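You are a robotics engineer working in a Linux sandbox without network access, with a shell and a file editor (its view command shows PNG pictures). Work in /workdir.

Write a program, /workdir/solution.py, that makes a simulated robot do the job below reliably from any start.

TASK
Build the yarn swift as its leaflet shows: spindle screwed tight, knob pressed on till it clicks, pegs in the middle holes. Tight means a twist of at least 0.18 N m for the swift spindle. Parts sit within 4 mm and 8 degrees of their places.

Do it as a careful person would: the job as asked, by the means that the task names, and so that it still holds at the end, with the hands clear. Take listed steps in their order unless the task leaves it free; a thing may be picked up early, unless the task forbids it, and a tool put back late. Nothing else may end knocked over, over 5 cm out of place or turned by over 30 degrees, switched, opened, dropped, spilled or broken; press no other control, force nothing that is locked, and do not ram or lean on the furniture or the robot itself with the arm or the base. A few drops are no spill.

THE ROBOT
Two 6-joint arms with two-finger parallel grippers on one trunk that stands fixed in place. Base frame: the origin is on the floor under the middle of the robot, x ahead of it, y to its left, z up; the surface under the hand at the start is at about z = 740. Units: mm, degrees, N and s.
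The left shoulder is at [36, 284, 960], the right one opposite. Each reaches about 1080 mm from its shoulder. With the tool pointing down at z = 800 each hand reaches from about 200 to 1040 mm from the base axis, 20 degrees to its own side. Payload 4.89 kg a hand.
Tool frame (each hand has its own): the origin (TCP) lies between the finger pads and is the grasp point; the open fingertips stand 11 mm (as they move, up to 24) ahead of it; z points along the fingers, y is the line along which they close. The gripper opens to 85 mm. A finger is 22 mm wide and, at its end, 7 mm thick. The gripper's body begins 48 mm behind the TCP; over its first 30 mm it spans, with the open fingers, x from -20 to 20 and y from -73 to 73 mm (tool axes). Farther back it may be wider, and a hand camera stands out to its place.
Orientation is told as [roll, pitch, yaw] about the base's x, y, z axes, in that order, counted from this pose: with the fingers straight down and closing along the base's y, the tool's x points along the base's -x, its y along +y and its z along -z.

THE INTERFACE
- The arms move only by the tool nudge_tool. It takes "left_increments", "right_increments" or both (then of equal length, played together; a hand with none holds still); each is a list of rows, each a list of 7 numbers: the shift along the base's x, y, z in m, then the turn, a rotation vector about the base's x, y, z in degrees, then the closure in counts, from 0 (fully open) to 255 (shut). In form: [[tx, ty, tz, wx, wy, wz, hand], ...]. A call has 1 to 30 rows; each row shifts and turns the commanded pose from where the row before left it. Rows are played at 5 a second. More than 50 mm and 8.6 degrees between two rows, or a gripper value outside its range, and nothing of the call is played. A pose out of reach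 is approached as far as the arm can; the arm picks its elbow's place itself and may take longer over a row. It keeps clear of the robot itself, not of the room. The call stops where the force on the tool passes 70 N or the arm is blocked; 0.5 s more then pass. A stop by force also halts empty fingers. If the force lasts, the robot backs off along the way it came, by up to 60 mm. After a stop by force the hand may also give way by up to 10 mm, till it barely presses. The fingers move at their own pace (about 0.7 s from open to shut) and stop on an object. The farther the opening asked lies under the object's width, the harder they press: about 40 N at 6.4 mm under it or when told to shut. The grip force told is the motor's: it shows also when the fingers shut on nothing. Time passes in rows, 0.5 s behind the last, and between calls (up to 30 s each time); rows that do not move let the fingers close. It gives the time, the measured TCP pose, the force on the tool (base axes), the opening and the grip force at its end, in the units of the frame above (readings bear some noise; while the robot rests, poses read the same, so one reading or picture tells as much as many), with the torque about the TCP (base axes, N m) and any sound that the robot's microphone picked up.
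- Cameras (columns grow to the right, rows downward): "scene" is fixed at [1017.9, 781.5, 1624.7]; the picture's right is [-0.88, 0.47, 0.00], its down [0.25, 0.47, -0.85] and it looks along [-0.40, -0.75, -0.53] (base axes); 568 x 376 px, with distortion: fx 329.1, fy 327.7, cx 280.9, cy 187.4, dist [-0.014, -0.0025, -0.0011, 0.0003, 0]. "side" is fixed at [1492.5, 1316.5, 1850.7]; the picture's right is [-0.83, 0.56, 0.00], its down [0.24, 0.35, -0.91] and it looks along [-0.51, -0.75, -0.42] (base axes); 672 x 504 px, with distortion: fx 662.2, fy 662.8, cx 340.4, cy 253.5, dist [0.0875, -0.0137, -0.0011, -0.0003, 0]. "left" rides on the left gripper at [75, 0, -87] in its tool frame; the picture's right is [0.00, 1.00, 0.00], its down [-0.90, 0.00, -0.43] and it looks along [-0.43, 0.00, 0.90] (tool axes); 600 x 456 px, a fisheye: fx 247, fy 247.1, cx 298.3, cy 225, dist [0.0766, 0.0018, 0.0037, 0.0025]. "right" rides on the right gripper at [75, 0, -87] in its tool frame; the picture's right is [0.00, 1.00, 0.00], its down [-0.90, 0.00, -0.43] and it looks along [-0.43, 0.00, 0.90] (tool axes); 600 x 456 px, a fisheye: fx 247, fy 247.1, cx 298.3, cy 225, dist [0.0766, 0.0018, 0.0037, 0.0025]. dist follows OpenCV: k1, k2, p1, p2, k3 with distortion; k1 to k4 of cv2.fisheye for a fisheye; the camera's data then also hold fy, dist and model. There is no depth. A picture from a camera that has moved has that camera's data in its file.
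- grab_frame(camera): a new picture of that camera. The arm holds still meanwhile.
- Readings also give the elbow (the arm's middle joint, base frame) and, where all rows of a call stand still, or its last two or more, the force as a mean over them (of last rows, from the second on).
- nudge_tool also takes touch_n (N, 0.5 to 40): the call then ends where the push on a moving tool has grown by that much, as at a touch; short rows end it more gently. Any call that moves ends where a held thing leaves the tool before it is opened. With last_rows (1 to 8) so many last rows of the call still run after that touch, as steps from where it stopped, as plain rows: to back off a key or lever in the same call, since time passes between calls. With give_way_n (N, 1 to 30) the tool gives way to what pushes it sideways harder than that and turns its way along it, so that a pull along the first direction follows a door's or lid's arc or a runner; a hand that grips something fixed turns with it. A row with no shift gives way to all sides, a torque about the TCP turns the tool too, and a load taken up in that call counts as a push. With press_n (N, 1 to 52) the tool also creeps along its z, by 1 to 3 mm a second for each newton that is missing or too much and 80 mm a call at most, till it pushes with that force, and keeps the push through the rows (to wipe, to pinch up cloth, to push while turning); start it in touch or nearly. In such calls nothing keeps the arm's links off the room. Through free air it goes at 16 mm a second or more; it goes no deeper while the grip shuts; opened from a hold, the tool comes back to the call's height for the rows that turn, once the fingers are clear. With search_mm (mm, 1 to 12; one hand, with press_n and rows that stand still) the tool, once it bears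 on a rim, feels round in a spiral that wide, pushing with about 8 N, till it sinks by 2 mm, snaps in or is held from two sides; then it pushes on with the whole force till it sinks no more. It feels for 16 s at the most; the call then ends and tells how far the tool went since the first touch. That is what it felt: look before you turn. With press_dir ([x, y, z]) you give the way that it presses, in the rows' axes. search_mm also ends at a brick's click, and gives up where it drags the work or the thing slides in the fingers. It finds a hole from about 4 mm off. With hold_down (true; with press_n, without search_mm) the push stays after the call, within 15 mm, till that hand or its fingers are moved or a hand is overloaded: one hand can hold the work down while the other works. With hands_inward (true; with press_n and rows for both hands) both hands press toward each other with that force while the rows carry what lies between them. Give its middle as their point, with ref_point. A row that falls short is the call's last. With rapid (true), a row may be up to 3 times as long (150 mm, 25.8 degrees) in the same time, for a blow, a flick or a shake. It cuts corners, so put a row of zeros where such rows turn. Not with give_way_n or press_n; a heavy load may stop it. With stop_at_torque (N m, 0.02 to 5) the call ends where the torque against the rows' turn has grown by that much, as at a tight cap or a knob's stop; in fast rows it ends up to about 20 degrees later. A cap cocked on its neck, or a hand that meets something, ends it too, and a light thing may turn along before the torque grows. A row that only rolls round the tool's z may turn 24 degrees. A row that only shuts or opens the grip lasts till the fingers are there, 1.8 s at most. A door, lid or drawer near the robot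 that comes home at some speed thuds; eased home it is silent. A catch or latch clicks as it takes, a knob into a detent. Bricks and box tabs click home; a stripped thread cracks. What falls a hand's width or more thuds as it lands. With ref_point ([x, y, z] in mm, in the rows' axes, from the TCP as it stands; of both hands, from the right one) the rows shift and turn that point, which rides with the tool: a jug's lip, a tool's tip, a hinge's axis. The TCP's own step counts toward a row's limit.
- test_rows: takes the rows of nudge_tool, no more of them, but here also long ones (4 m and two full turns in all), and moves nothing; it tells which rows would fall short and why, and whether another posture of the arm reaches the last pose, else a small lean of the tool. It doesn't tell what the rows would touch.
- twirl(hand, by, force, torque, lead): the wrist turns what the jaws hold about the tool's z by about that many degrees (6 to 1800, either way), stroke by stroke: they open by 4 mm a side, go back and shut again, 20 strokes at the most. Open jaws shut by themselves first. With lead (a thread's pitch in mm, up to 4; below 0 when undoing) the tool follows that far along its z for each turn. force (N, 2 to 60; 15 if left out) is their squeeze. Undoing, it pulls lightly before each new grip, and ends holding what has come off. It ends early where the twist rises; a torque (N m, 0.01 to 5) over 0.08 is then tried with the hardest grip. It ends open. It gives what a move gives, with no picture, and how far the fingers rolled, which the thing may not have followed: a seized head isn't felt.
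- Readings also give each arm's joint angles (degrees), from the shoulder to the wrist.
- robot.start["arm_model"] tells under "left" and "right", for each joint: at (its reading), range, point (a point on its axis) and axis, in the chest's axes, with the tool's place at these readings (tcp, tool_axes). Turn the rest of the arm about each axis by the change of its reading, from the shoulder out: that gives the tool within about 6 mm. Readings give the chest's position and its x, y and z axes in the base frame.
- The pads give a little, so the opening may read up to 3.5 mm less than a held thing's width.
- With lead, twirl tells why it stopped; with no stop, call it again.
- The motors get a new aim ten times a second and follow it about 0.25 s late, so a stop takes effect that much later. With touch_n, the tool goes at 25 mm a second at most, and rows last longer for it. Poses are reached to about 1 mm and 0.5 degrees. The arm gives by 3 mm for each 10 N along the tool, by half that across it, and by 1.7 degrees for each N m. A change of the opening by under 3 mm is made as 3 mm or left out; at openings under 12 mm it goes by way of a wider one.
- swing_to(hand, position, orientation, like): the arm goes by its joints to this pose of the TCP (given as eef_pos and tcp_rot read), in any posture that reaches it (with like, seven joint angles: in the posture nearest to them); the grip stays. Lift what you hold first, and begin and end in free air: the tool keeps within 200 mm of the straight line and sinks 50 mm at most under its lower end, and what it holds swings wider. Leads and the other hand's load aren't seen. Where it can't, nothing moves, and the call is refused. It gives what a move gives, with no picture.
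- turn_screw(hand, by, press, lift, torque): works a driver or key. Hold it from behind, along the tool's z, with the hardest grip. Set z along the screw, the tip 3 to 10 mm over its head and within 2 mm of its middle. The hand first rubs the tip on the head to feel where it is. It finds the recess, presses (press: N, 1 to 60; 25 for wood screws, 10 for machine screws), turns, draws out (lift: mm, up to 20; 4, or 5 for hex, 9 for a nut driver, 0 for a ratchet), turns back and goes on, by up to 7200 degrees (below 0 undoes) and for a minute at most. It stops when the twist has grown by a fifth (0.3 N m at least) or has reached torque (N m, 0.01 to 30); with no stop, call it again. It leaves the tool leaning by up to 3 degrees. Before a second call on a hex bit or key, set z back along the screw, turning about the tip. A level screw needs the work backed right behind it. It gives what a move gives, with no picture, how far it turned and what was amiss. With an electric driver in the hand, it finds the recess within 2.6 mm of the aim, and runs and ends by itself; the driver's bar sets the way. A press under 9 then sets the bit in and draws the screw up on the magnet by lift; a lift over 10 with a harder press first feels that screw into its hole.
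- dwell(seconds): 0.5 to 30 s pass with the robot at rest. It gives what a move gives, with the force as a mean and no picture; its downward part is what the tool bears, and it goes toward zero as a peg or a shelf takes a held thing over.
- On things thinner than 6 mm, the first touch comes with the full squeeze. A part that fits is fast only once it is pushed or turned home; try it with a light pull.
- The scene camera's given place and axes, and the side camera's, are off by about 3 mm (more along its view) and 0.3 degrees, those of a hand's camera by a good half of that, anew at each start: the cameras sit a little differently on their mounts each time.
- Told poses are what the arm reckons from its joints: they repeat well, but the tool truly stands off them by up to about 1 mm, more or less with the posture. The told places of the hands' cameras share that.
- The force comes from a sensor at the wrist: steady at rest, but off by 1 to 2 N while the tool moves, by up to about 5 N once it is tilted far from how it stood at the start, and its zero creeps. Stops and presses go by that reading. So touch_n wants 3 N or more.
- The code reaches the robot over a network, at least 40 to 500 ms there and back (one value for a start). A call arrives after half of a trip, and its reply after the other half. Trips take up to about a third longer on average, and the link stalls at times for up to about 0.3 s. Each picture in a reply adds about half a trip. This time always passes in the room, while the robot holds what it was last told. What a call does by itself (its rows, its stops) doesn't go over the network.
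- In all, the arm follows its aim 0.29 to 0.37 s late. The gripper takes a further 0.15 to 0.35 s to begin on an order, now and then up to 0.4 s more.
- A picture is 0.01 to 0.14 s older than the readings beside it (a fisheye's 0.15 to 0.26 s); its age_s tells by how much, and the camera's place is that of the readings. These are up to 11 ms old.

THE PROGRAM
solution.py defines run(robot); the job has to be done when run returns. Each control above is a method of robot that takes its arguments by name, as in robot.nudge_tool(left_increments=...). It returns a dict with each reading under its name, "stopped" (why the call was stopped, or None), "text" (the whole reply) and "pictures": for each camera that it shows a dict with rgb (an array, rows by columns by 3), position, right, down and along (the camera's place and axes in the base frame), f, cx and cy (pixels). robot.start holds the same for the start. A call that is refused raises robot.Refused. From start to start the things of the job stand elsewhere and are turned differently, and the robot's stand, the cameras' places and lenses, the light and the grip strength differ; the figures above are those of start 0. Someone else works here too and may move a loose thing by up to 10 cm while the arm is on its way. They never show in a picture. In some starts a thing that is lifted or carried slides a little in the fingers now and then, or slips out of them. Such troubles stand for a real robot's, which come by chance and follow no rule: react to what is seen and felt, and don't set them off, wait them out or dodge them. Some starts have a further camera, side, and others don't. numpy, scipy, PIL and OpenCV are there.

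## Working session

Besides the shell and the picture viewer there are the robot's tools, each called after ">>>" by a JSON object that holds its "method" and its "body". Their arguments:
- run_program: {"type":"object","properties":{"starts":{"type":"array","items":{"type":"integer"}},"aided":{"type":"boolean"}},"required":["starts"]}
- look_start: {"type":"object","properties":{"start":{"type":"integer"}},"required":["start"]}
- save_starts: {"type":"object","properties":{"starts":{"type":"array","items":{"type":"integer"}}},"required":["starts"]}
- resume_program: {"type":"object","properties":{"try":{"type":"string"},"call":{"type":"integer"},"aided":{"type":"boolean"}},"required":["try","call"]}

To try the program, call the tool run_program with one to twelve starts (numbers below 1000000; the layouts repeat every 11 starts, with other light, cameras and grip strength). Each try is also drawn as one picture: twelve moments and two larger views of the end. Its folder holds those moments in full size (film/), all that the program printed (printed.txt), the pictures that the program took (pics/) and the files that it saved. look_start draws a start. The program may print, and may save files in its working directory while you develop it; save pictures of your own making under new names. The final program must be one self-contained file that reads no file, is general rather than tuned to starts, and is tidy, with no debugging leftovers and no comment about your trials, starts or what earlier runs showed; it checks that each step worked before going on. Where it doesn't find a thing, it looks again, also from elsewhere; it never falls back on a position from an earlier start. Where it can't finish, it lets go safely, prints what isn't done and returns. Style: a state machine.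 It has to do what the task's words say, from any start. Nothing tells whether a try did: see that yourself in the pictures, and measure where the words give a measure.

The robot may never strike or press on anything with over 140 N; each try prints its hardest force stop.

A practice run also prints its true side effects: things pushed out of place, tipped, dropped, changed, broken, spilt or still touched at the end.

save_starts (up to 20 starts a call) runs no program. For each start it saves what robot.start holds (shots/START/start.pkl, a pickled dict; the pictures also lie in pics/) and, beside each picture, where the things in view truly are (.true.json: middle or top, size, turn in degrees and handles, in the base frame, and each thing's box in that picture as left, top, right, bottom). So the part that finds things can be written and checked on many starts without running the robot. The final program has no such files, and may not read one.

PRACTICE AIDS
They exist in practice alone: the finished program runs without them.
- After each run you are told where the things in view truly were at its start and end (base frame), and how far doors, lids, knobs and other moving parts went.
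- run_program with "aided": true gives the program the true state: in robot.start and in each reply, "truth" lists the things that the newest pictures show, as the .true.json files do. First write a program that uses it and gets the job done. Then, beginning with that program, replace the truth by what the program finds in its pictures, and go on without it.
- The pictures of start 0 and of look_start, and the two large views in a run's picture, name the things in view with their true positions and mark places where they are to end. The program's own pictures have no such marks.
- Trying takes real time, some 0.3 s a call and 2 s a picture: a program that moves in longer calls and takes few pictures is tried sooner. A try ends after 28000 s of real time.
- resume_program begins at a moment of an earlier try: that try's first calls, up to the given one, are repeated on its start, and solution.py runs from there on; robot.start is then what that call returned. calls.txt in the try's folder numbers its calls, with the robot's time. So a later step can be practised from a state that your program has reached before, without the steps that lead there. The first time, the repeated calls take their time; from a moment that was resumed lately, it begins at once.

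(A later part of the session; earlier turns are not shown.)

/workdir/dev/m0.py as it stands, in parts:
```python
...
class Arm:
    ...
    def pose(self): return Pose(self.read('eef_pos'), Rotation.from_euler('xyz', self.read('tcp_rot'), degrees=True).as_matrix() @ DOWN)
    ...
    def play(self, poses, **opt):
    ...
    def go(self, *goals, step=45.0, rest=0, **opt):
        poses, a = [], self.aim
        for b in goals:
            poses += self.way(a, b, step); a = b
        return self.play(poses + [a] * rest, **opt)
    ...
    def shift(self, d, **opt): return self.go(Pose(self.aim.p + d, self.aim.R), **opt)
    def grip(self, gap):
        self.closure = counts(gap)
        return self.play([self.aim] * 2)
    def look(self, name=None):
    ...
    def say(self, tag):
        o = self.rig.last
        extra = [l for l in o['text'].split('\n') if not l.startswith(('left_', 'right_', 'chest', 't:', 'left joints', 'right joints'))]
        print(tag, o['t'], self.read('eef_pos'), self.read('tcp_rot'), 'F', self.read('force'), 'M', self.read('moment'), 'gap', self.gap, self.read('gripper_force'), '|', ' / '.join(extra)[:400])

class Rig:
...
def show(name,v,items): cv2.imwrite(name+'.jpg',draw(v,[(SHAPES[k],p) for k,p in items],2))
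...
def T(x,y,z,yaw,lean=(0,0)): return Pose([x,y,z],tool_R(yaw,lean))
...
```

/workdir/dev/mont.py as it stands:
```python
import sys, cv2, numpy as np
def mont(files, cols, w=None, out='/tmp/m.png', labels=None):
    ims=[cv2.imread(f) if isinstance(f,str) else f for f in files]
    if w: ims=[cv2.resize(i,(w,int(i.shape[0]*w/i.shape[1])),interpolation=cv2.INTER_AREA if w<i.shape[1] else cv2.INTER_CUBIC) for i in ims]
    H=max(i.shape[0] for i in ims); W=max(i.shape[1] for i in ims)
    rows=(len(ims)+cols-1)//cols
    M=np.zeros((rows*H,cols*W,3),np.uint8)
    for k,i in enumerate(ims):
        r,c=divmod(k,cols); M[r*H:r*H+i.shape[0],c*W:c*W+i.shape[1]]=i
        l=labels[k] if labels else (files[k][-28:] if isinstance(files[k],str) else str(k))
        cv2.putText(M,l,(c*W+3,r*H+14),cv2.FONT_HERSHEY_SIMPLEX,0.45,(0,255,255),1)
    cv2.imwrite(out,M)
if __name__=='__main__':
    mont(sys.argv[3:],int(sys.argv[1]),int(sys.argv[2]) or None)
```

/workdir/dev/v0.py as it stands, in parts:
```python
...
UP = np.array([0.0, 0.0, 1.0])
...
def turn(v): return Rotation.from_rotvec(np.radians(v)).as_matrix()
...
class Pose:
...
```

```bash
cd /workdir && ls && ls dev runs && cat dev/v0.py
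```

```text
dev
pics
runs
shots
solution.py
start0
dev:
base.py
cam.py
e1.py
e2.py
m0.py
mont.py
v0.py

runs:
002_start0
003_start0
004_start0
005_start0
006_start4
007_start4
import math
import cv2
import numpy as np
from scipy.spatial.transform import Rotation

TABLE = 740.0
UP = np.array([0.0, 0.0, 1.0])

def vec(*a): return np.array(a, float)
def unit(v): return v / np.maximum(np.linalg.norm(v, axis=-1, keepdims=True), 1e-9)
def turn(v): return Rotation.from_rotvec(np.radians(v)).as_matrix()
def turn_of(R): return np.degrees(Rotation.from_matrix(R).as_rotvec())
def about_z(a): return turn([0, 0, a])

class Pose:
    def __init__(self, p=(0, 0, 0), R=np.eye(3)):
        self.p, self.R = np.array(p, float), np.array(R, float)
    def __matmul__(self, o): return Pose(self.p + self.R @ o.p, self.R @ o.R)
    def inv(self): return Pose(-self.R.T @ self.p, self.R.T)
    def out(self, x): return np.asarray(x, float) @ self.R.T + self.p
    def into(self, x): return (np.asarray(x, float) - self.p) @ self.R
    @property
    def yaw(self): return math.degrees(math.atan2(self.R[1, 0], self.R[0, 0]))

def ring(x, y, z, r, n):
    a = (np.arange(n) + 0.5) * 2 * np.pi / n
    c, s = np.cos(a), np.sin(a)
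    return np.c_[x + r * c, y + r * s, np.full(n, z)], np.c_[-s, c, np.zeros(n)]

def line(a, b, step=3.0, trim=1.5):
    a, b = vec(*a), vec(*b)
    L = np.linalg.norm(b - a)
    n = max(1, int((L - 2 * trim) / step))
    t = (trim + (np.arange(n) + 0.5) * (L - 2 * trim) / n) / L
    return a + t[:, None] * (b - a), np.tile((b - a) / L, (n, 1))

def join(pairs): return tuple(np.concatenate(c) for c in zip(*pairs))

def box_hides(lo, hi, X, eye):
    d = eye - X
    d = np.where(np.abs(d) < 1e-9, 1e-9, d)
    a, b = (lo - X) / d, (hi - X) / d
    return np.maximum(np.minimum(a, b).max(1), 0) < np.minimum(np.maximum(a, b).min(1), 1)

class Bar:
    def __init__(self, length, width, height, notch, holes):
        l, w, h, n = length / 2, width / 2, height / 2, notch / 2
        self.half = vec(l, w, h)
        self.boxes = [(vec(-l, -w, -h), vec(-n, w, h)), (vec(n, -w, -h), vec(l, w, h)), (vec(-l, -w, -h), vec(l, w, 0))]
        side = [(-l, -h), (l, -h), (l, h), (n, h), (n, 0), (-n, 0), (-n, h), (-l, h)]
        parts = []
        for (x0, z0), (x1, z1) in zip(side, side[1:] + side[:1]):
            parts += [line((x0, y, z0), (x1, y, z1), 4) for y in (-w, w)] + [line((x0, -w, z0), (x0, w, z0), 2)]
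        for x, r in holes:
            parts += [ring(x, 0, z, r, 16) for z in (-h, h if x else 0)]
        self.X, self.T = join(parts)
    def edges(self, eye): return self.X, self.T
    def hides(self, X, eye, grow):
        return np.any([box_hides(lo - grow, hi + grow, X, eye) for lo, hi in self.boxes], 0)

class Turned:
    def __init__(self, profile, bores=()):
        self.profile = np.array(profile, float)
        self.bores = bores
        d = unit(np.diff(self.profile, axis=0))
        self.normals = np.c_[d[:, 1], -d[:, 0]]
    def edges(self, eye):
        parts = [ring(0, 0, z, r, 24) for r, z in self.bores]
        rho, az = math.hypot(eye[0], eye[1]), math.atan2(eye[1], eye[0])
        for i in range(1, len(self.profile) - 1):
            r, z = self.profile[i]
            n0, n1 = self.normals[i - 1], self.normals[i]
            if n0[0] * n1[1] - n0[1] * n1[0] <= 0: continue
            X, T = ring(0, 0, z, r, max(16, int(3.2 * r)))
            radial = X[:, :2] @ eye[:2] / r - r
            f0, f1 = n0[0] * radial + n0[1] * (eye[2] - z), n1[0] * radial + n1[1] * (eye[2] - z)
            keep = (f0 * f1 < 0) | ((f0 > 0) & (n0 @ n1 < 0.3))
            parts.append((X[keep], T[keep]))
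        for (r0, z0), (r1, z1), n in zip(self.profile, self.profile[1:], self.normals):
            if n[0] < 0.1 or math.hypot(r1 - r0, z1 - z0) < 3.5: continue
            c = (r0 - n[1] / n[0] * (eye[2] - z0)) / max(rho, 1e-6)
            if abs(c) < 1:
                for a in (az - math.acos(c), az + math.acos(c)):
                    parts.append(line((r0 * math.cos(a), r0 * math.sin(a), z0), (r1 * math.cos(a), r1 * math.sin(a), z1), 2, 0.7))
        return join(parts)
    def hides(self, X, eye, grow):
        d = eye - X
        dz = np.where(np.abs(d[:, 2]) < 1e-9, 1e-9, d[:, 2])
        nearest = -(X[:, :2] * d[:, :2]).sum(1) / np.maximum((d[:, :2] ** 2).sum(1), 1e-9)
        hidden = np.zeros(len(X), bool)
        for (r0, z0), (r1, z1) in zip(self.profile, self.profile[1:]):
            r = (min(r0, r1) if grow < 0 else max(r0, r1)) + grow
            lo, hi = z0 - grow, z1 + grow
            if z1 <= z0 or hi <= lo or r <= 0: continue
            a, b = (lo - X[:, 2]) / dz, (hi - X[:, 2]) / dz
            t0, t1 = np.maximum(np.minimum(a, b), 0), np.minimum(np.maximum(a, b), 1)
            t = np.clip(nearest, t0, t1)
            hidden |= (t0 < t1) & (((X[:, :2] + t[:, None] * d[:, :2]) ** 2).sum(1) < r * r)
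        return hidden

SHAPES = {
 'foot': Bar(240, 32, 20, 33, [(0, 4.2)]),
 'arm': Bar(280, 28, 16, 29, [(x, 5.2) for x in (-122, -92, -62, 0, 62, 92, 122)]),
 'washer': Turned([(0, -4), (16, -4), (16, 4), (0, 4)], [(5.3, -4), (5.3, 4)]),
 'knob': Turned([(0, -10), (13, -10), (13, 4), (11.5, 7), (8, 9), (0, 10)]),
 'roller': Turned([(0, -22.5), (15, -22.5), (15, -18.5), (11.3, -16), (11.3, 16), (15, 18.5), (15, 22.5), (0, 22.5)], [(6.75, -22.5), (6.75, 22.5)]),
 'peg': Turned([(0, -15), (5, -15), (5, 0), (9, 0), (9, 3), (6, 3), (6, 57), (4.5, 60), (0, 60)]),
 'spindle': Turned([(0, -24), (2.5, -24), (4, -22), (4, -8), (15, -8), (15, 8), (5, 8), (5, 34), (4, 34), (4, 43), (0, 43)]),
}

class View:
    def __init__(self, pic):
        self.pic = pic
        R = np.array([pic['right'], pic['down'], pic['along']], float).T
        self.told = Pose(pic['position'], Rotation.from_matrix(R).as_matrix())
        self.cam = self.told
        self.f, self.c, self.k = vec(pic['f'], pic['fy']), vec(pic['cx'], pic['cy']), np.array(pic['dist'], float)
        rgb = cv2.GaussianBlur(np.asarray(pic['rgb'], np.float32), (0, 0), 0.6)
        self.rgb = rgb
        self.opp = rgb @ np.array([[.3, 1.3, 0], [.5, -1.3, -.9], [.2, 0, .9]], np.float32)
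        self.blocked = None
    def project(self, X):
        d = self.cam.into(X)
        r = np.maximum(np.hypot(d[..., 0], d[..., 1]), 1e-9)
        th = np.arctan2(r, d[..., 2])
        t2 = th * th
        k = self.k
        s = th * (1 + t2 * (k[0] + t2 * (k[1] + t2 * (k[2] + t2 * k[3])))) / r
        return self.c + self.f * d[..., :2] * s[..., None]
    def inside(self, uv):
        h, w = self.rgb.shape[:2]
        return (uv[..., 0] > 3) & (uv[..., 0] < w - 4) & (uv[..., 1] > 3) & (uv[..., 1] < h - 4) & (np.linalg.norm((uv - self.c) / self.f, axis=-1) < 1.18)

def sample(img, uv):
    return cv2.remap(img, uv[..., 0].astype(np.float32), uv[..., 1].astype(np.float32), cv2.INTER_LINEAR, borderMode=cv2.BORDER_REPLICATE)

def outline(view, shape, pose, others=()):
    eye = pose.into(view.cam.p)
    X, T = shape.edges(eye)
    keep = ~shape.hides(X, eye, -0.15)
    X, T = pose.out(X[keep]), T[keep] @ pose.R.T
    uv = view.project(X)
    keep = view.inside(uv)
    for s, p in others:
        keep &= ~s.hides(p.into(X), p.into(view.cam.p), 1.0)
    X, T, uv = X[keep], T[keep], uv[keep]
    if view.blocked is not None and len(X):
        keep = view.blocked[uv[:, 1].astype(int), uv[:, 0].astype(int)] == 0
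        X, T, uv = X[keep], T[keep], uv[keep]
    return X, T, uv

def find_edges(view, X, T, uv, reach):
    t = unit(view.project(X + 0.1 * T) - uv)
    n = np.c_[-t[:, 1], t[:, 0]]
    s = np.arange(-math.ceil(reach) - 1.5, math.ceil(reach) + 1.6, 0.5)
    grid = uv[:, None] + s[None, :, None] * n[:, None]
    prof = sum(sample(view.opp, grid + k * t[:, None]) for k in (-1, 0, 1)) / 3
    g = np.linalg.norm(prof[:, 2:] - prof[:, :-2], axis=2)
    level = (prof[:, 2:, 0] + prof[:, :-2, 0]) / 2 + 25
    rel = (g / level)[:, 1:-1]
    a, b, c = g[:, :-2], g[:, 1:-1], g[:, 2:]
    at = s[2:-2] + 0.25 * (a - c) / np.minimum(a - 2 * b + c, -1e-6)
    merit = np.where((b >= a) & (b > c), np.minimum(rel, 0.3) * np.exp(-0.5 * (np.clip(at, -50, 50) / (0.6 * reach + 0.3)) ** 2), 0)
    best = merit.argmax(1)
    i = np.arange(len(X))
    found = merit[i, best] > 0
    return n, np.where(found, at[i, best], 0), np.where(found, np.clip((rel[i, best] - 0.025) / 0.1, 0, 1), 0)

def fit(items, views, reaches=(7, 5, 3, 2, 1.5, 1.5), mount=None, wobble=0.0, others=()):
    """items: (shape, pose, sigma6)"""
    poses = [p for _, p, _ in items]
    N = len(items)
    sig = np.concatenate([np.array(s, float) for _, _, s in items] + [mount if mount is not None else [1e-6] * 11] + [[max(wobble, 1e-4)] * 3] * len(views))
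    x = np.zeros(len(sig))
    base = [v.cam for v in views]
    lens = [(v.f.copy(), v.c.copy(), v.k.copy()) for v in views]
    for reach in reaches:
        rows, res, wts, own = [], [], [], []
        for j, v in enumerate(views):
            for i, (shape, _, _) in enumerate(items):
                X, T, uv = outline(v, shape, poses[i], list(others) + [(items[k][0], poses[k]) for k in range(N) if k != i])
                if not len(X): continue
                n, d, w = find_edges(v, X, T, uv, reach)
                G = np.stack([((v.project(X + 0.05 * e) - uv) * n).sum(1) / 0.05 for e in np.eye(3)], 1)
                J = np.zeros((len(X), len(x)))
                J[:, 6 * i:6 * i + 3] = G
                J[:, 6 * i + 3:6 * i + 6] = np.radians(np.cross(X - poses[i].p, G))
                J[:, 6 * N:6 * N + 3] = -G @ v.cam.R
                J[:, 6 * N + 3:6 * N + 6] = -np.radians(np.cross(X - v.cam.p, G)) @ v.cam.R
                J[:, 6 * N + 11 + 3 * j:6 * N + 14 + 3 * j] = -G
                q = (uv - v.c) / v.f
                radial = ((uv - v.c) * n).sum(1)
                r2 = (q * q).sum(1)
                J[:, 6 * N + 6:6 * N + 11] = np.c_[radial / 100, n, radial * r2 / 100, (uv[:, 1] - v.c[1]) * n[:, 1] / 100]
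                rows.append(J); res.append(d); wts.append(w); own.append(np.full(len(X), i))
        J, d, w, own = np.concatenate(rows), np.concatenate(res), np.concatenate(wts), np.concatenate(own)
        dx = np.zeros(len(x))
        for scale in (reach / 2, reach / 3, reach / 4):
            W = w / (1 + ((d - J @ dx) / scale) ** 2) / (4 * scale * scale)
            H = (J * W[:, None]).T @ J + np.diag(sig ** -2.0)
            dx = np.linalg.solve(H, J.T @ (W * d) - x / sig ** 2)
        x += dx
        poses = [Pose(p.p + dx[6 * i:6 * i + 3], turn(dx[6 * i + 3:6 * i + 6]) @ p.R) for i, p in enumerate(poses)]
        for j, v in enumerate(views):
            c = base[j] @ Pose(x[6 * N:6 * N + 3], turn(x[6 * N + 3:6 * N + 6]))
            v.cam = Pose(c.p + x[6 * N + 11 + 3 * j:6 * N + 14 + 3 * j], c.R)
            e = x[6 * N + 6:6 * N + 11]
            v.f = lens[j][0] * (1 + e[0] / 100) * vec(1, 1 + e[4] / 100); v.c = lens[j][1] + e[1:3]; v.k = lens[j][2] + vec(e[3] / 100, 0, 0, 0)
    r = d - J @ dx
    good = (np.abs(r) < 0.8) & (w > 0.2)
    return poses, [good[own == i].mean() if (own == i).any() else 0 for i in range(N)], x[6 * N:], np.sqrt(np.diag(np.linalg.inv(H))), np.sqrt(np.mean(r[good] ** 2))

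def draw(view, items, scale=3, others=()):
    im = cv2.resize(np.clip(np.asarray(view.pic['rgb'])[:, :, ::-1] * 1.3, 0, 255).astype(np.uint8), None, fx=scale, fy=scale, interpolation=cv2.INTER_CUBIC)
    for s, p in items:
        X, T, uv = outline(view, s, p, others)
        for u in uv: cv2.circle(im, tuple(int(round(a)) for a in ((u + .5) * scale - .5) * 16), 12, (0, 255, 255), -1, cv2.LINE_AA, 4)
    return im
```

```bash
cd /workdir && cat dev/m0.py && cat dev/e1.py && cat dev/e2.py && ls runs/007_start4 runs/007_start4/*/ | head -80
```

```text
import pickle
DOWN = np.diag([-1.0, 1.0, -1.0])
def tool_R(yaw, lean=(0, 0)):
    return turn([-lean[1], lean[0], 0]).T @ about_z(yaw) @ DOWN
def split_R(R):
    z = R[:, 2]
    h = math.hypot(z[0], z[1])
    lean = z[:2] / max(h, 1e-9) * math.degrees(math.atan2(h, -z[2]))
    Y = turn([-lean[1], lean[0], 0]) @ R @ DOWN
    return math.degrees(math.atan2(Y[1, 0], Y[0, 0])), lean
def wrap(a, period=360.0): return (a + period / 2) % period - period / 2
def tip_reach(gap): return float(np.interp(gap, [0, 10, 18.5, 28.3, 38.4, 52.5, 68.5, 85.3], [24.3, 24.6, 24.5, 23.9, 23, 21, 17, 11.1]))
def counts(gap): return float(np.clip(255 * (1 - gap / 85.3), 0, 255))

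def joints(side, pose):
    m = vec(1, side, 1)
    p, x, z = pose.p * m, pose.R[:, 0] * m, pose.R[:, 2] * m
    w = p - 242 * z - vec(60, 420, 960)
    q1 = math.atan2(-w[1], w[0]) - math.asin(min(1, 134 / math.hypot(w[0], w[1])))
    e, n = vec(math.cos(q1), -math.sin(q1), 0), vec(math.sin(q1), math.cos(q1), 0)
    u = unit(np.cross(z, n))
    r, h = (w - 100 * u) @ e, (w - 100 * u)[2]
    d = math.hypot(r, h)
    q3 = math.acos(np.clip((d * d - 425 ** 2 - 392 ** 2) / (2 * 425 * 392), -1, 1))
    q2 = math.atan2(r, h) - math.atan2(392 * math.sin(q3), 425 + 392 * math.cos(q3))
    q4 = q2 + q3 + math.pi / 2 - math.atan2(u @ e, u[2])
    q6 = math.atan2(np.cross(u, x) @ z, -u @ x)
    return np.degrees([q1, q2, q3, q4, math.acos(-z @ n), q6]), 817 - d

class Arm:
    def __init__(self, rig, name):
        self.rig, self.name, self.side = rig, name, 1 if name == 'left' else -1
        self.aim, self.closure = self.pose, (0 if self.gap > 84 else 255 if self.read('gripper_force') > 5 else counts(self.gap))
        self.mount, self.zoom = Pose(), 1.0
    def read(self, key): return self.rig.last[f'{self.name}_{key}']
    @property
    def pose(self): return Pose(self.read('eef_pos'), Rotation.from_euler('xyz', self.read('tcp_rot'), degrees=True).as_matrix() @ DOWN)
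    @property
    def gap(self): return self.read('finger_gap')
    @property
    def force(self): return vec(*self.read('force'))
    def way(self, a, b, step=45.0, spin=8.0):
        (ya, la), (yb, lb) = split_R(a.R), split_R(b.R)
        qa, qb = joints(self.side, a)[0], joints(self.side, b)[0]
        need = self.side * ((qb[5] - qb[0]) - (qa[5] - qa[0]))
        dy = need + wrap(yb - ya - need)
        n = max(1, math.ceil(np.linalg.norm(b.p - a.p) / step), math.ceil((abs(dy) + np.linalg.norm(lb - la)) / spin))
        return [Pose(a.p + (b.p - a.p) * t, tool_R(ya + dy * t, la + (lb - la) * t)) for t in np.arange(1, n + 1) / n]
    def play(self, poses, **opt):
        for i in range(0, len(poses), 30):
            rows = []
            for q in poses[i:i + 30]:
                rows.append([float(v) for v in (*((q.p - self.aim.p) / 1000), *turn_of(q.R @ self.aim.R.T), self.closure)])
                self.aim = q
            o = self.rig.call('nudge_tool', **{self.name + '_increments': rows}, **opt)
            if o['stopped'] or 'press_n' in opt or np.linalg.norm(self.pose.p - self.aim.p) > 5:
                self.aim = self.pose
            if o['stopped']: break
        return o
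    def go(self, *goals, step=45.0, rest=0, **opt):
        poses, a = [], self.aim
        for b in goals:
            poses += self.way(a, b, step); a = b
        return self.play(poses + [a] * rest, **opt)
    def settle(self, goal, tol=0.55):
        self.go(goal)
        for _ in range(3):
            e, w = goal.p - self.pose.p, turn_of(goal.R @ self.pose.R.T)
            if np.abs(e).max() < tol and np.abs(w).max() < .35: break
            e = np.sign(e) * np.maximum(np.abs(e) - .2, 0); w = np.sign(w) * np.maximum(np.abs(w) - .15, 0)
            self.aim = Pose(goal.p - e, turn(-w) @ goal.R)
            self.go(goal)
    def shift(self, d, **opt): return self.go(Pose(self.aim.p + d, self.aim.R), **opt)
    def grip(self, gap):
        self.closure = counts(gap)
        return self.play([self.aim] * 2)
    def look(self, name=None):
        self.play([self.aim])
        pic = self.rig.robot.grab_frame(camera=self.name)['pictures'][self.name]
        v = View(pic); v.cam = v.told @ self.mount; v.f = v.f * self.zoom; v.tool = self.pose
        dark=(v.rgb.max(2)<55)&(v.rgb.max(2)-v.rgb.min(2)<14); dark[:235]=0
        v.blocked=cv2.dilate(cv2.morphologyEx(dark.astype(np.uint8),cv2.MORPH_OPEN,np.ones((7,7))),np.ones((9,9)))
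        if name:
            pickle.dump((pic, {k: x for k, x in self.rig.last.items() if k != 'pictures'}), open(name + '.pkl', 'wb'))
        return v
    def say(self, tag):
        o = self.rig.last
        extra = [l for l in o['text'].split('\n') if not l.startswith(('left_', 'right_', 'chest', 't:', 'left joints', 'right joints'))]
        print(tag, o['t'], self.read('eef_pos'), self.read('tcp_rot'), 'F', self.read('force'), 'M', self.read('moment'), 'gap', self.gap, self.read('gripper_force'), '|', ' / '.join(extra)[:400])

class Rig:
    def __init__(self, robot):
        self.robot, self.last = robot, robot.start
        self.left, self.right = Arm(self, 'left'), Arm(self, 'right')
    def call(self, name, **k):
        self.last = getattr(self.robot, name)(**k)
        return self.last
FLAT=[5,5,.3,.01,.01,3]; FL=turn([180,0,0])
np.set_printoptions(precision=2,suppress=True,linewidth=200)
def show(name,v,items): cv2.imwrite(name+'.jpg',draw(v,[(SHAPES[k],p) for k,p in items],2))
def refine(h,name,*items,sig=FLAT,reaches=(7,5,3,2,1.5,1.5)):
    v=h.look(name)
    poses,q,_,_,rms=fit([(SHAPES[i[0]],i[1],i[2] if len(i)>2 else sig) for i in items],[v],reaches)
    for i,p,qq in zip(items,poses,q): print('  ',name,i[0],p.p,round(p.yaw,2),'moved',p.p-i[1].p,turn_of(p.R@i[1].R.T),'q',round(qq,2))
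    show(name,v,[(i[0],p) for i,p in zip(items,poses)])
    return poses if len(poses)>1 else poses[0]
def T(x,y,z,yaw,lean=(0,0)): return Pose([x,y,z],tool_R(yaw,lean))
def up(p,d): return Pose(p.p+d*UP,p.R)
def run(robot):
    r=Rig(robot); h=r.left
    for a in (r.right,r.left): a.shift(UP*(1150-a.aim.p[2]))
    r.right.go(T(450,-620,1200,0))
    low=Pose([671,17,750],about_z(113)); upp=Pose([819,139,750],about_z(-78)@FL)
    views=[]
    for k,(x,y,z,yaw) in enumerate([(740,70,900,0),(720,40,830,30),(690,60,830,120),(670,30,880,-60),(640,30,830,-150),(700,0,830,-70)]):
        h.go(T(x,y,z,yaw)); views.append(h.look(f'cal{k}')); print(h.read('joint angles'),joints(1,h.pose))
    poses,q,x,sd,rms=fit([(SHAPES['foot'],low,FLAT),(SHAPES['foot'],upp,FLAT),(SHAPES['knob'],Pose([680,239,750]),FLAT)],views,(9,7,5,4,3,2,1.5,1.5),mount=[2.5,2.5,3.5,.3,.3,.3,1e-6,1e-6,1e-6,1e-6,1e-6],wobble=.2)
    print('mount',x[:6],q,rms,[p.p for p in poses]); h.mount=Pose(x[:3],turn(x[3:6])); low,upp,_=poses
    # upper foot: camera on the centre side
    def grasp(p,off,z): 
        c=p.out([off,0,0]); return T(c[0],c[1],z,p.yaw+(0 if off>0 else 180))
    g=grasp(upp,40,767)
    h.grip(55); h.go(up(g,80),up(g,35)); upp=refine(h,'u0',('foot',upp)); g=grasp(upp,40,767)
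    h.settle(up(g,25)); h.settle(g); h.grip(0); h.say('gripped')
    upp=refine(h,'u1',('foot',upp)); rel=h.pose.inv()@upp
    h.shift(UP*40); h.say('lifted'); upp=refine(h,'u2',('foot',h.pose@rel),sig=[2,2,.3,.5,.5,.5]); rel=h.pose.inv()@upp; print('rel',rel.p)
    def goal(): return Pose(low.p,low.R@about_z(-90)@FL)@rel.inv()
    h.go(up(goal(),40)); h.settle(up(goal(),24))
    upp,low=refine(h,'u3',('foot',h.pose@rel,[2,2,.3,.5,.5,.5]),('foot',low)); rel=h.pose.inv()@upp; print('rel',rel.p)
    h.settle(up(goal(),12)); h.say('above'); print('err',h.pose.p-goal().p,turn_of(h.pose.R@goal().R.T))
    h.shift(UP*-14,step=1,touch_n=6); h.say('down'); print('err',h.pose.p-goal().p)
    r.call('dwell',seconds=.5); h.say('dwell')
    h.grip(50); h.say('open'); h.shift(UP*30)
    upp,low=refine(h,'u4',('foot',h.pose@up(Pose(),0)@rel if 0 else Pose(low.p,low.R@about_z(-90)@FL),[2,2,2,.5,.5,2]),('foot',low))
    pickle.dump(dict(mount=x[:6],low=(low.p,low.R)),open('state.pkl','wb'))
    # spindle
    for sgn in (1,):
        d=about_z(-8+90)[:,0]
        h.go(up(h.aim,80),T(440,-97,850,0),T(450,-97,800,0)); v=h.look('s0'); show('s0',v,[])
def axis_R(a):
    a=unit(vec(*a)); x=unit(np.cross([0,0,1.],a)) if abs(a[2])<.99 else vec(1,0,0)
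    return np.array([x,np.cross(a,x),a]).T
def run(robot):
    r=Rig(robot); h=r.left; h.mount=Pose([1.92,-.1,-1.63],turn([.01,.3,-.08])) 
    sp=Pose([410.3,-87.6,754.7],axis_R(-about_z(82)[:,0]))
    SS=[4,4,.3,.01,.01,4]
    h.grip(50)
    sp=refine(h,'s1',('spindle',sp,SS))
    yaw=math.degrees(math.atan2(sp.R[1,2],sp.R[0,2]))
    g=T(sp.p[0],sp.p[1],768,yaw)
    h.go(up(h.aim,20),up(g,35)); sp=refine(h,'s2',('spindle',sp,SS)); yaw=math.degrees(math.atan2(sp.R[1,2],sp.R[0,2])); g=T(sp.p[0],sp.p[1],768,yaw)
    h.settle(up(g,20)); h.settle(g); h.grip(0); h.say('gripped')
    sp=refine(h,'s3',('spindle',sp,SS)); rel=h.pose.inv()@sp
    h.shift(UP*20); h.go(T(500,-70,788,0)); h.shift(UP*-24,step=2,touch_n=4); h.say('laid'); sp=h.pose@rel; h.grip(50); h.shift(UP*40)
    sp=refine(h,'s4',('spindle',sp,SS))
    def tilted(sp,back=0):
        s=-sp.R[:2,2]; R=tool_R(math.degrees(math.atan2(-s[1],-s[0])),unit(s)*55)
        return Pose(sp.p-R[:,2]*(17+back),R)
    h.go(up(h.aim,30),up(tilted(sp),45)); h.say('tilt'); print(h.read('joint angles'))
    sp=refine(h,'s5',('spindle',sp,SS))
    h.settle(up(tilted(sp),20)); h.settle(tilted(sp)); h.say('at'); h.grip(0); h.say('gripped')
    sp=refine(h,'s6',('spindle',sp,[2,2,1,2,2,2])); rel=h.pose.inv()@sp; print(rel.p,rel.R[:,2])
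    h.shift(UP*70)
    sp=refine(h,'s7',('spindle',h.pose@rel,[2,2,1,2,2,2])); rel=h.pose.inv()@sp; print(rel.p,rel.R[:,2])
    low=Pose([671.15,18.16,750],about_z(113.15)); upp=Pose(low.p,about_z(24)@FL)
    R=tool_R(-20,about_z(-20)[:2,0]*35)
    def goal(z):
        a=R@rel.R[:,2]; R2=turn(np.degrees(np.cross(a,UP)))@R
        return Pose(vec(upp.p[0],upp.p[1],z)-R2@rel.p,R2)
    h.go(goal(830)); h.settle(goal(795)); h.say('over'); print(h.read('joint angles'))
    sp,upp,low=refine(h,'s8',('spindle',h.pose@rel,[1,1,1,1,1,1]),('foot',upp,[3,3,1,.1,.1,1]),('foot',low,[3,3,1,.1,.1,1])); rel=h.pose.inv()@sp; print(rel.p,rel.R[:,2])
    h.settle(goal(787)); print('err',h.pose.p-goal(787).p)
    h.shift(UP*-20,step=1,touch_n=5); h.say('down'); print('hub',(h.pose@rel).p)
    v=h.look('s9'); show('s9',v,[])
runs/007_start4:
calls.txt
film
film.png
pics
printed.txt
s1.jpg
s1.pkl
s2.jpg
s2.pkl
s3.jpg
s3.pkl
s4.jpg
s4.pkl
s5.jpg
s5.pkl
s6.jpg
s6.pkl
s7.jpg
s7.pkl
s8.jpg
s8.pkl
s9.jpg
s9.pkl
solution.py

runs/007_start4/film/:
00_0s.png
01_13s.png
02_29s.png
03_46s.png
04_56s.png
05_70s.png
06_82s.png
07_93s.png
08_107s.png
09_127s.png
10_141s.png
11_150s.png

runs/007_start4/pics/:
063_left.json
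063_left.png
066_left.json
066_left.png
071_left.json
071_left.png
078_left.json
078_left.png
087_left.json
087_left.png
091_left.json
091_left.png
100_left.json
100_left.png
104_left.json
104_left.png
110_left.json
110_left.png
114_left.json
114_left.png
```

```bash
cd /workdir && cat runs/007_start4/printed.txt | cut -c1-400; python3 dev/mont.py 2 900 runs/007_start4/s6.jpg runs/007_start4/s7.jpg runs/007_start4/s8.jpg runs/007_start4/s9.jpg
```

```text
   s1 spindle [409.58 -88.63 754.56] -7.33 moved [-0.72 -1.03 -0.14] [ 0.   -0.    0.67] q 0.73
   s2 spindle [410.01 -88.57 754.37] -7.59 moved [ 0.43  0.06 -0.19] [-0.    0.   -0.27] q 0.64
gripped 99.7 [409.6, -88.5, 767.9] [0.2, 0.1, -97.4] F [-1.0, -0.3, 0.2] M [-0.01, -0.14, 0.03] gap 29.6 43.5 | 
   s3 spindle [409.51 -88.39 754.26] -7.45 moved [-0.5   0.18 -0.11] [-0.    0.    0.14] q 0.66
laid 110.1 [499.6, -70.9, 768.3] [0.3, 0.2, -0.1] F [-0.6, -0.3, 1.1] M [0.03, -0.1, 0.03] gap 29.6 43.7 | stopped in row 12 (left hand): the force on the tool changed by as much as was asked; the commanded pose now lies on the row's line, as far along as the tool got
   s4 spindle [498.72 -70.88 754.46] 90.26 moved [-0.76  0.1  -0.21] [ 0.   -0.    0.42] q 0.65
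tilt 118.4 [512.4, -70.4, 809.2] [0.2, 54.8, 0.5] F [0.4, 1.2, 1.5] M [-0.12, -0.08, 0.15] gap 49.7 0.1 | 
[27.5, 61.3, 0.0, 49.1, 59.0, 67.6, 17.0]
   s5 spindle [498.61 -71.01 754.32] 89.45 moved [-0.1  -0.13 -0.13] [ 0.    0.   -0.81] q 0.62
at 127.2 [512.3, -71.4, 764.5] [0.3, 55.0, -0.4] F [0.5, 0.8, 1.4] M [-0.09, -0.07, 0.1] gap 49.7 0.0 | 
gripped 129.3 [512.3, -71.4, 764.8] [0.3, 55.0, -0.4] F [0.4, 0.7, 1.7] M [-0.09, -0.09, 0.1] gap 29.9 43.9 | 
   s6 spindle [498.61 -71.56 754.17] 89.25 moved [-0.   -0.54 -0.16] [-0.01 -0.81 -0.2 ] q 0.81
[-0.86 -0.34 17.31] [-0.56 -0.   -0.83]
   s7 spindle [497.56 -71.42 822.4 ] 90.05 moved [-0.68  0.03 -1.25] [0.01 1.64 0.8 ] q 0.81
[-1.27 -0.32 18.54] [-0.59  0.01 -0.81]
over 141.5 [659.6, 22.1, 808.9] [1.0, -36.0, -20.4] F [-2.0, -0.5, -1.2] M [0.04, -0.21, 0.07] gap 29.9 43.7 | 
[23.9, 41.3, 0.0, 107.0, 184.2, 93.1, 2.8]
   s8 spindle [672.02  18.3  795.51] 70.11 moved [1.24 0.35 0.87] [-0.06  0.19  0.  ] q 0.77
   s8 foot [671.62  17.05 750.41] 23.92 moved [ 0.47 -1.11  0.41] [-0.06 -0.01 -0.08] q 0.78
   s8 foot [672.85  17.19 749.36] 113.17 moved [ 1.7  -0.97 -0.64] [ 0.05 -0.01  0.02] q 0.75
[-1.82 -0.09 18.61] [-0.59  0.01 -0.81]
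err [0.41 0.01 0.33]
down 147.4 [660.5, 21.2, 797.4] [1.0, -36.1, -20.4] F [-1.0, -0.7, 0.9] M [0.02, -0.28, 0.08] gap 29.9 44.1 | stopped in row 8 (left hand): the force on the tool changed by as much as was asked; the commanded pose now lies on the row's line, as far along as the tool got
hub [672.24  17.09 783.43]
```

View /tmp/m.png

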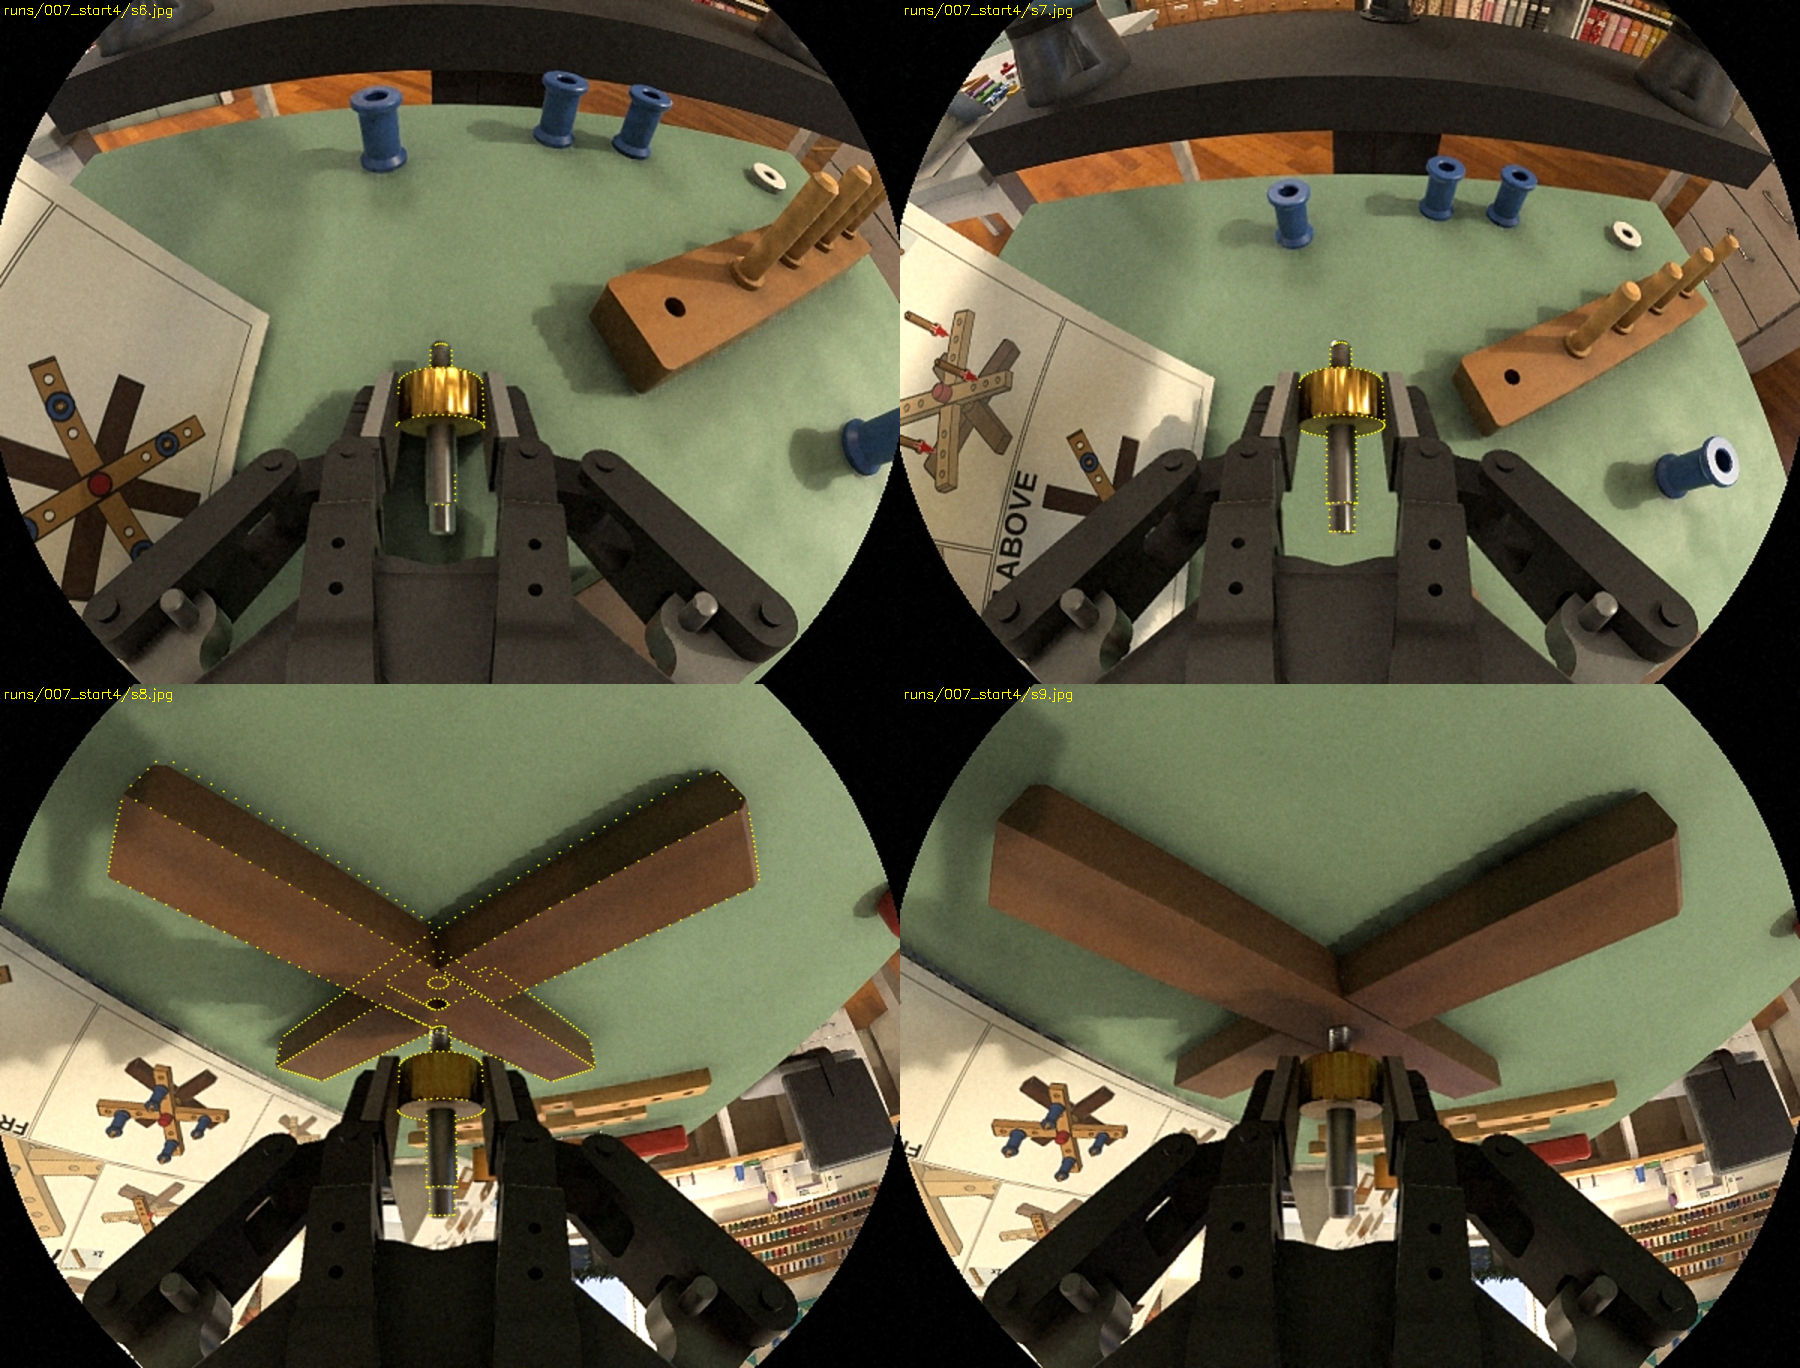

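View /workdir/start0/pics/000_scene.png

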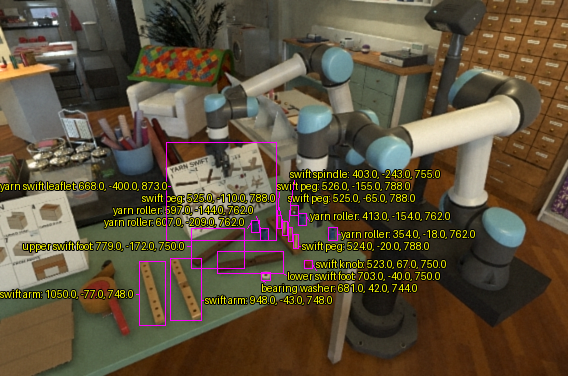

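```bash
cd /workdir && tail -8 runs/007_start4/calls.txt | cut -c1-250; cat > dev/e3.py <<'EOF'
def run(robot):
    r=Rig(robot); h=r.left; h.mount=Pose([1.92,-.1,-1.63],turn([.01,.3,-.08])) 
    print([ (t['name'],t.get('middle'),t.get('turn')) for t in robot.start.get('truth',[])][:0])
    rel=Pose([-.86,-.34,17.3]); 
    h.say('start')
    h.play([h.aim]*2,press_n=10,search_mm=4,press_dir=[0,0,-1]); h.say('search'); print('hub',(h.pose@rel).p)
    v=h.look('t0'); show('t0',v,[])
    h.grip(45); h.say('open')
    h.shift(-h.pose.R[:,2]*10+UP*5); v=h.look('t1'); show('t1',v,[])
    h.shift(UP*70)
    h.go(T(671,18,850,-20)); h.go(T(671,18,815,-20)); v=h.look('t2'); show('t2',v,[])
    print(r.last.get('truth'))
EOF
cat dev/v0.py dev/m0.py dev/e3.py > solution.py
```

```text
84 140.1 s nudge_tool
85 141.5 s nudge_tool
86 142.8 s nudge_tool
87 143.2 s grab_frame
88 144.9 s nudge_tool
89 147.4 s nudge_tool
90 148.7 s nudge_tool
91 149.2 s grab_frame
```

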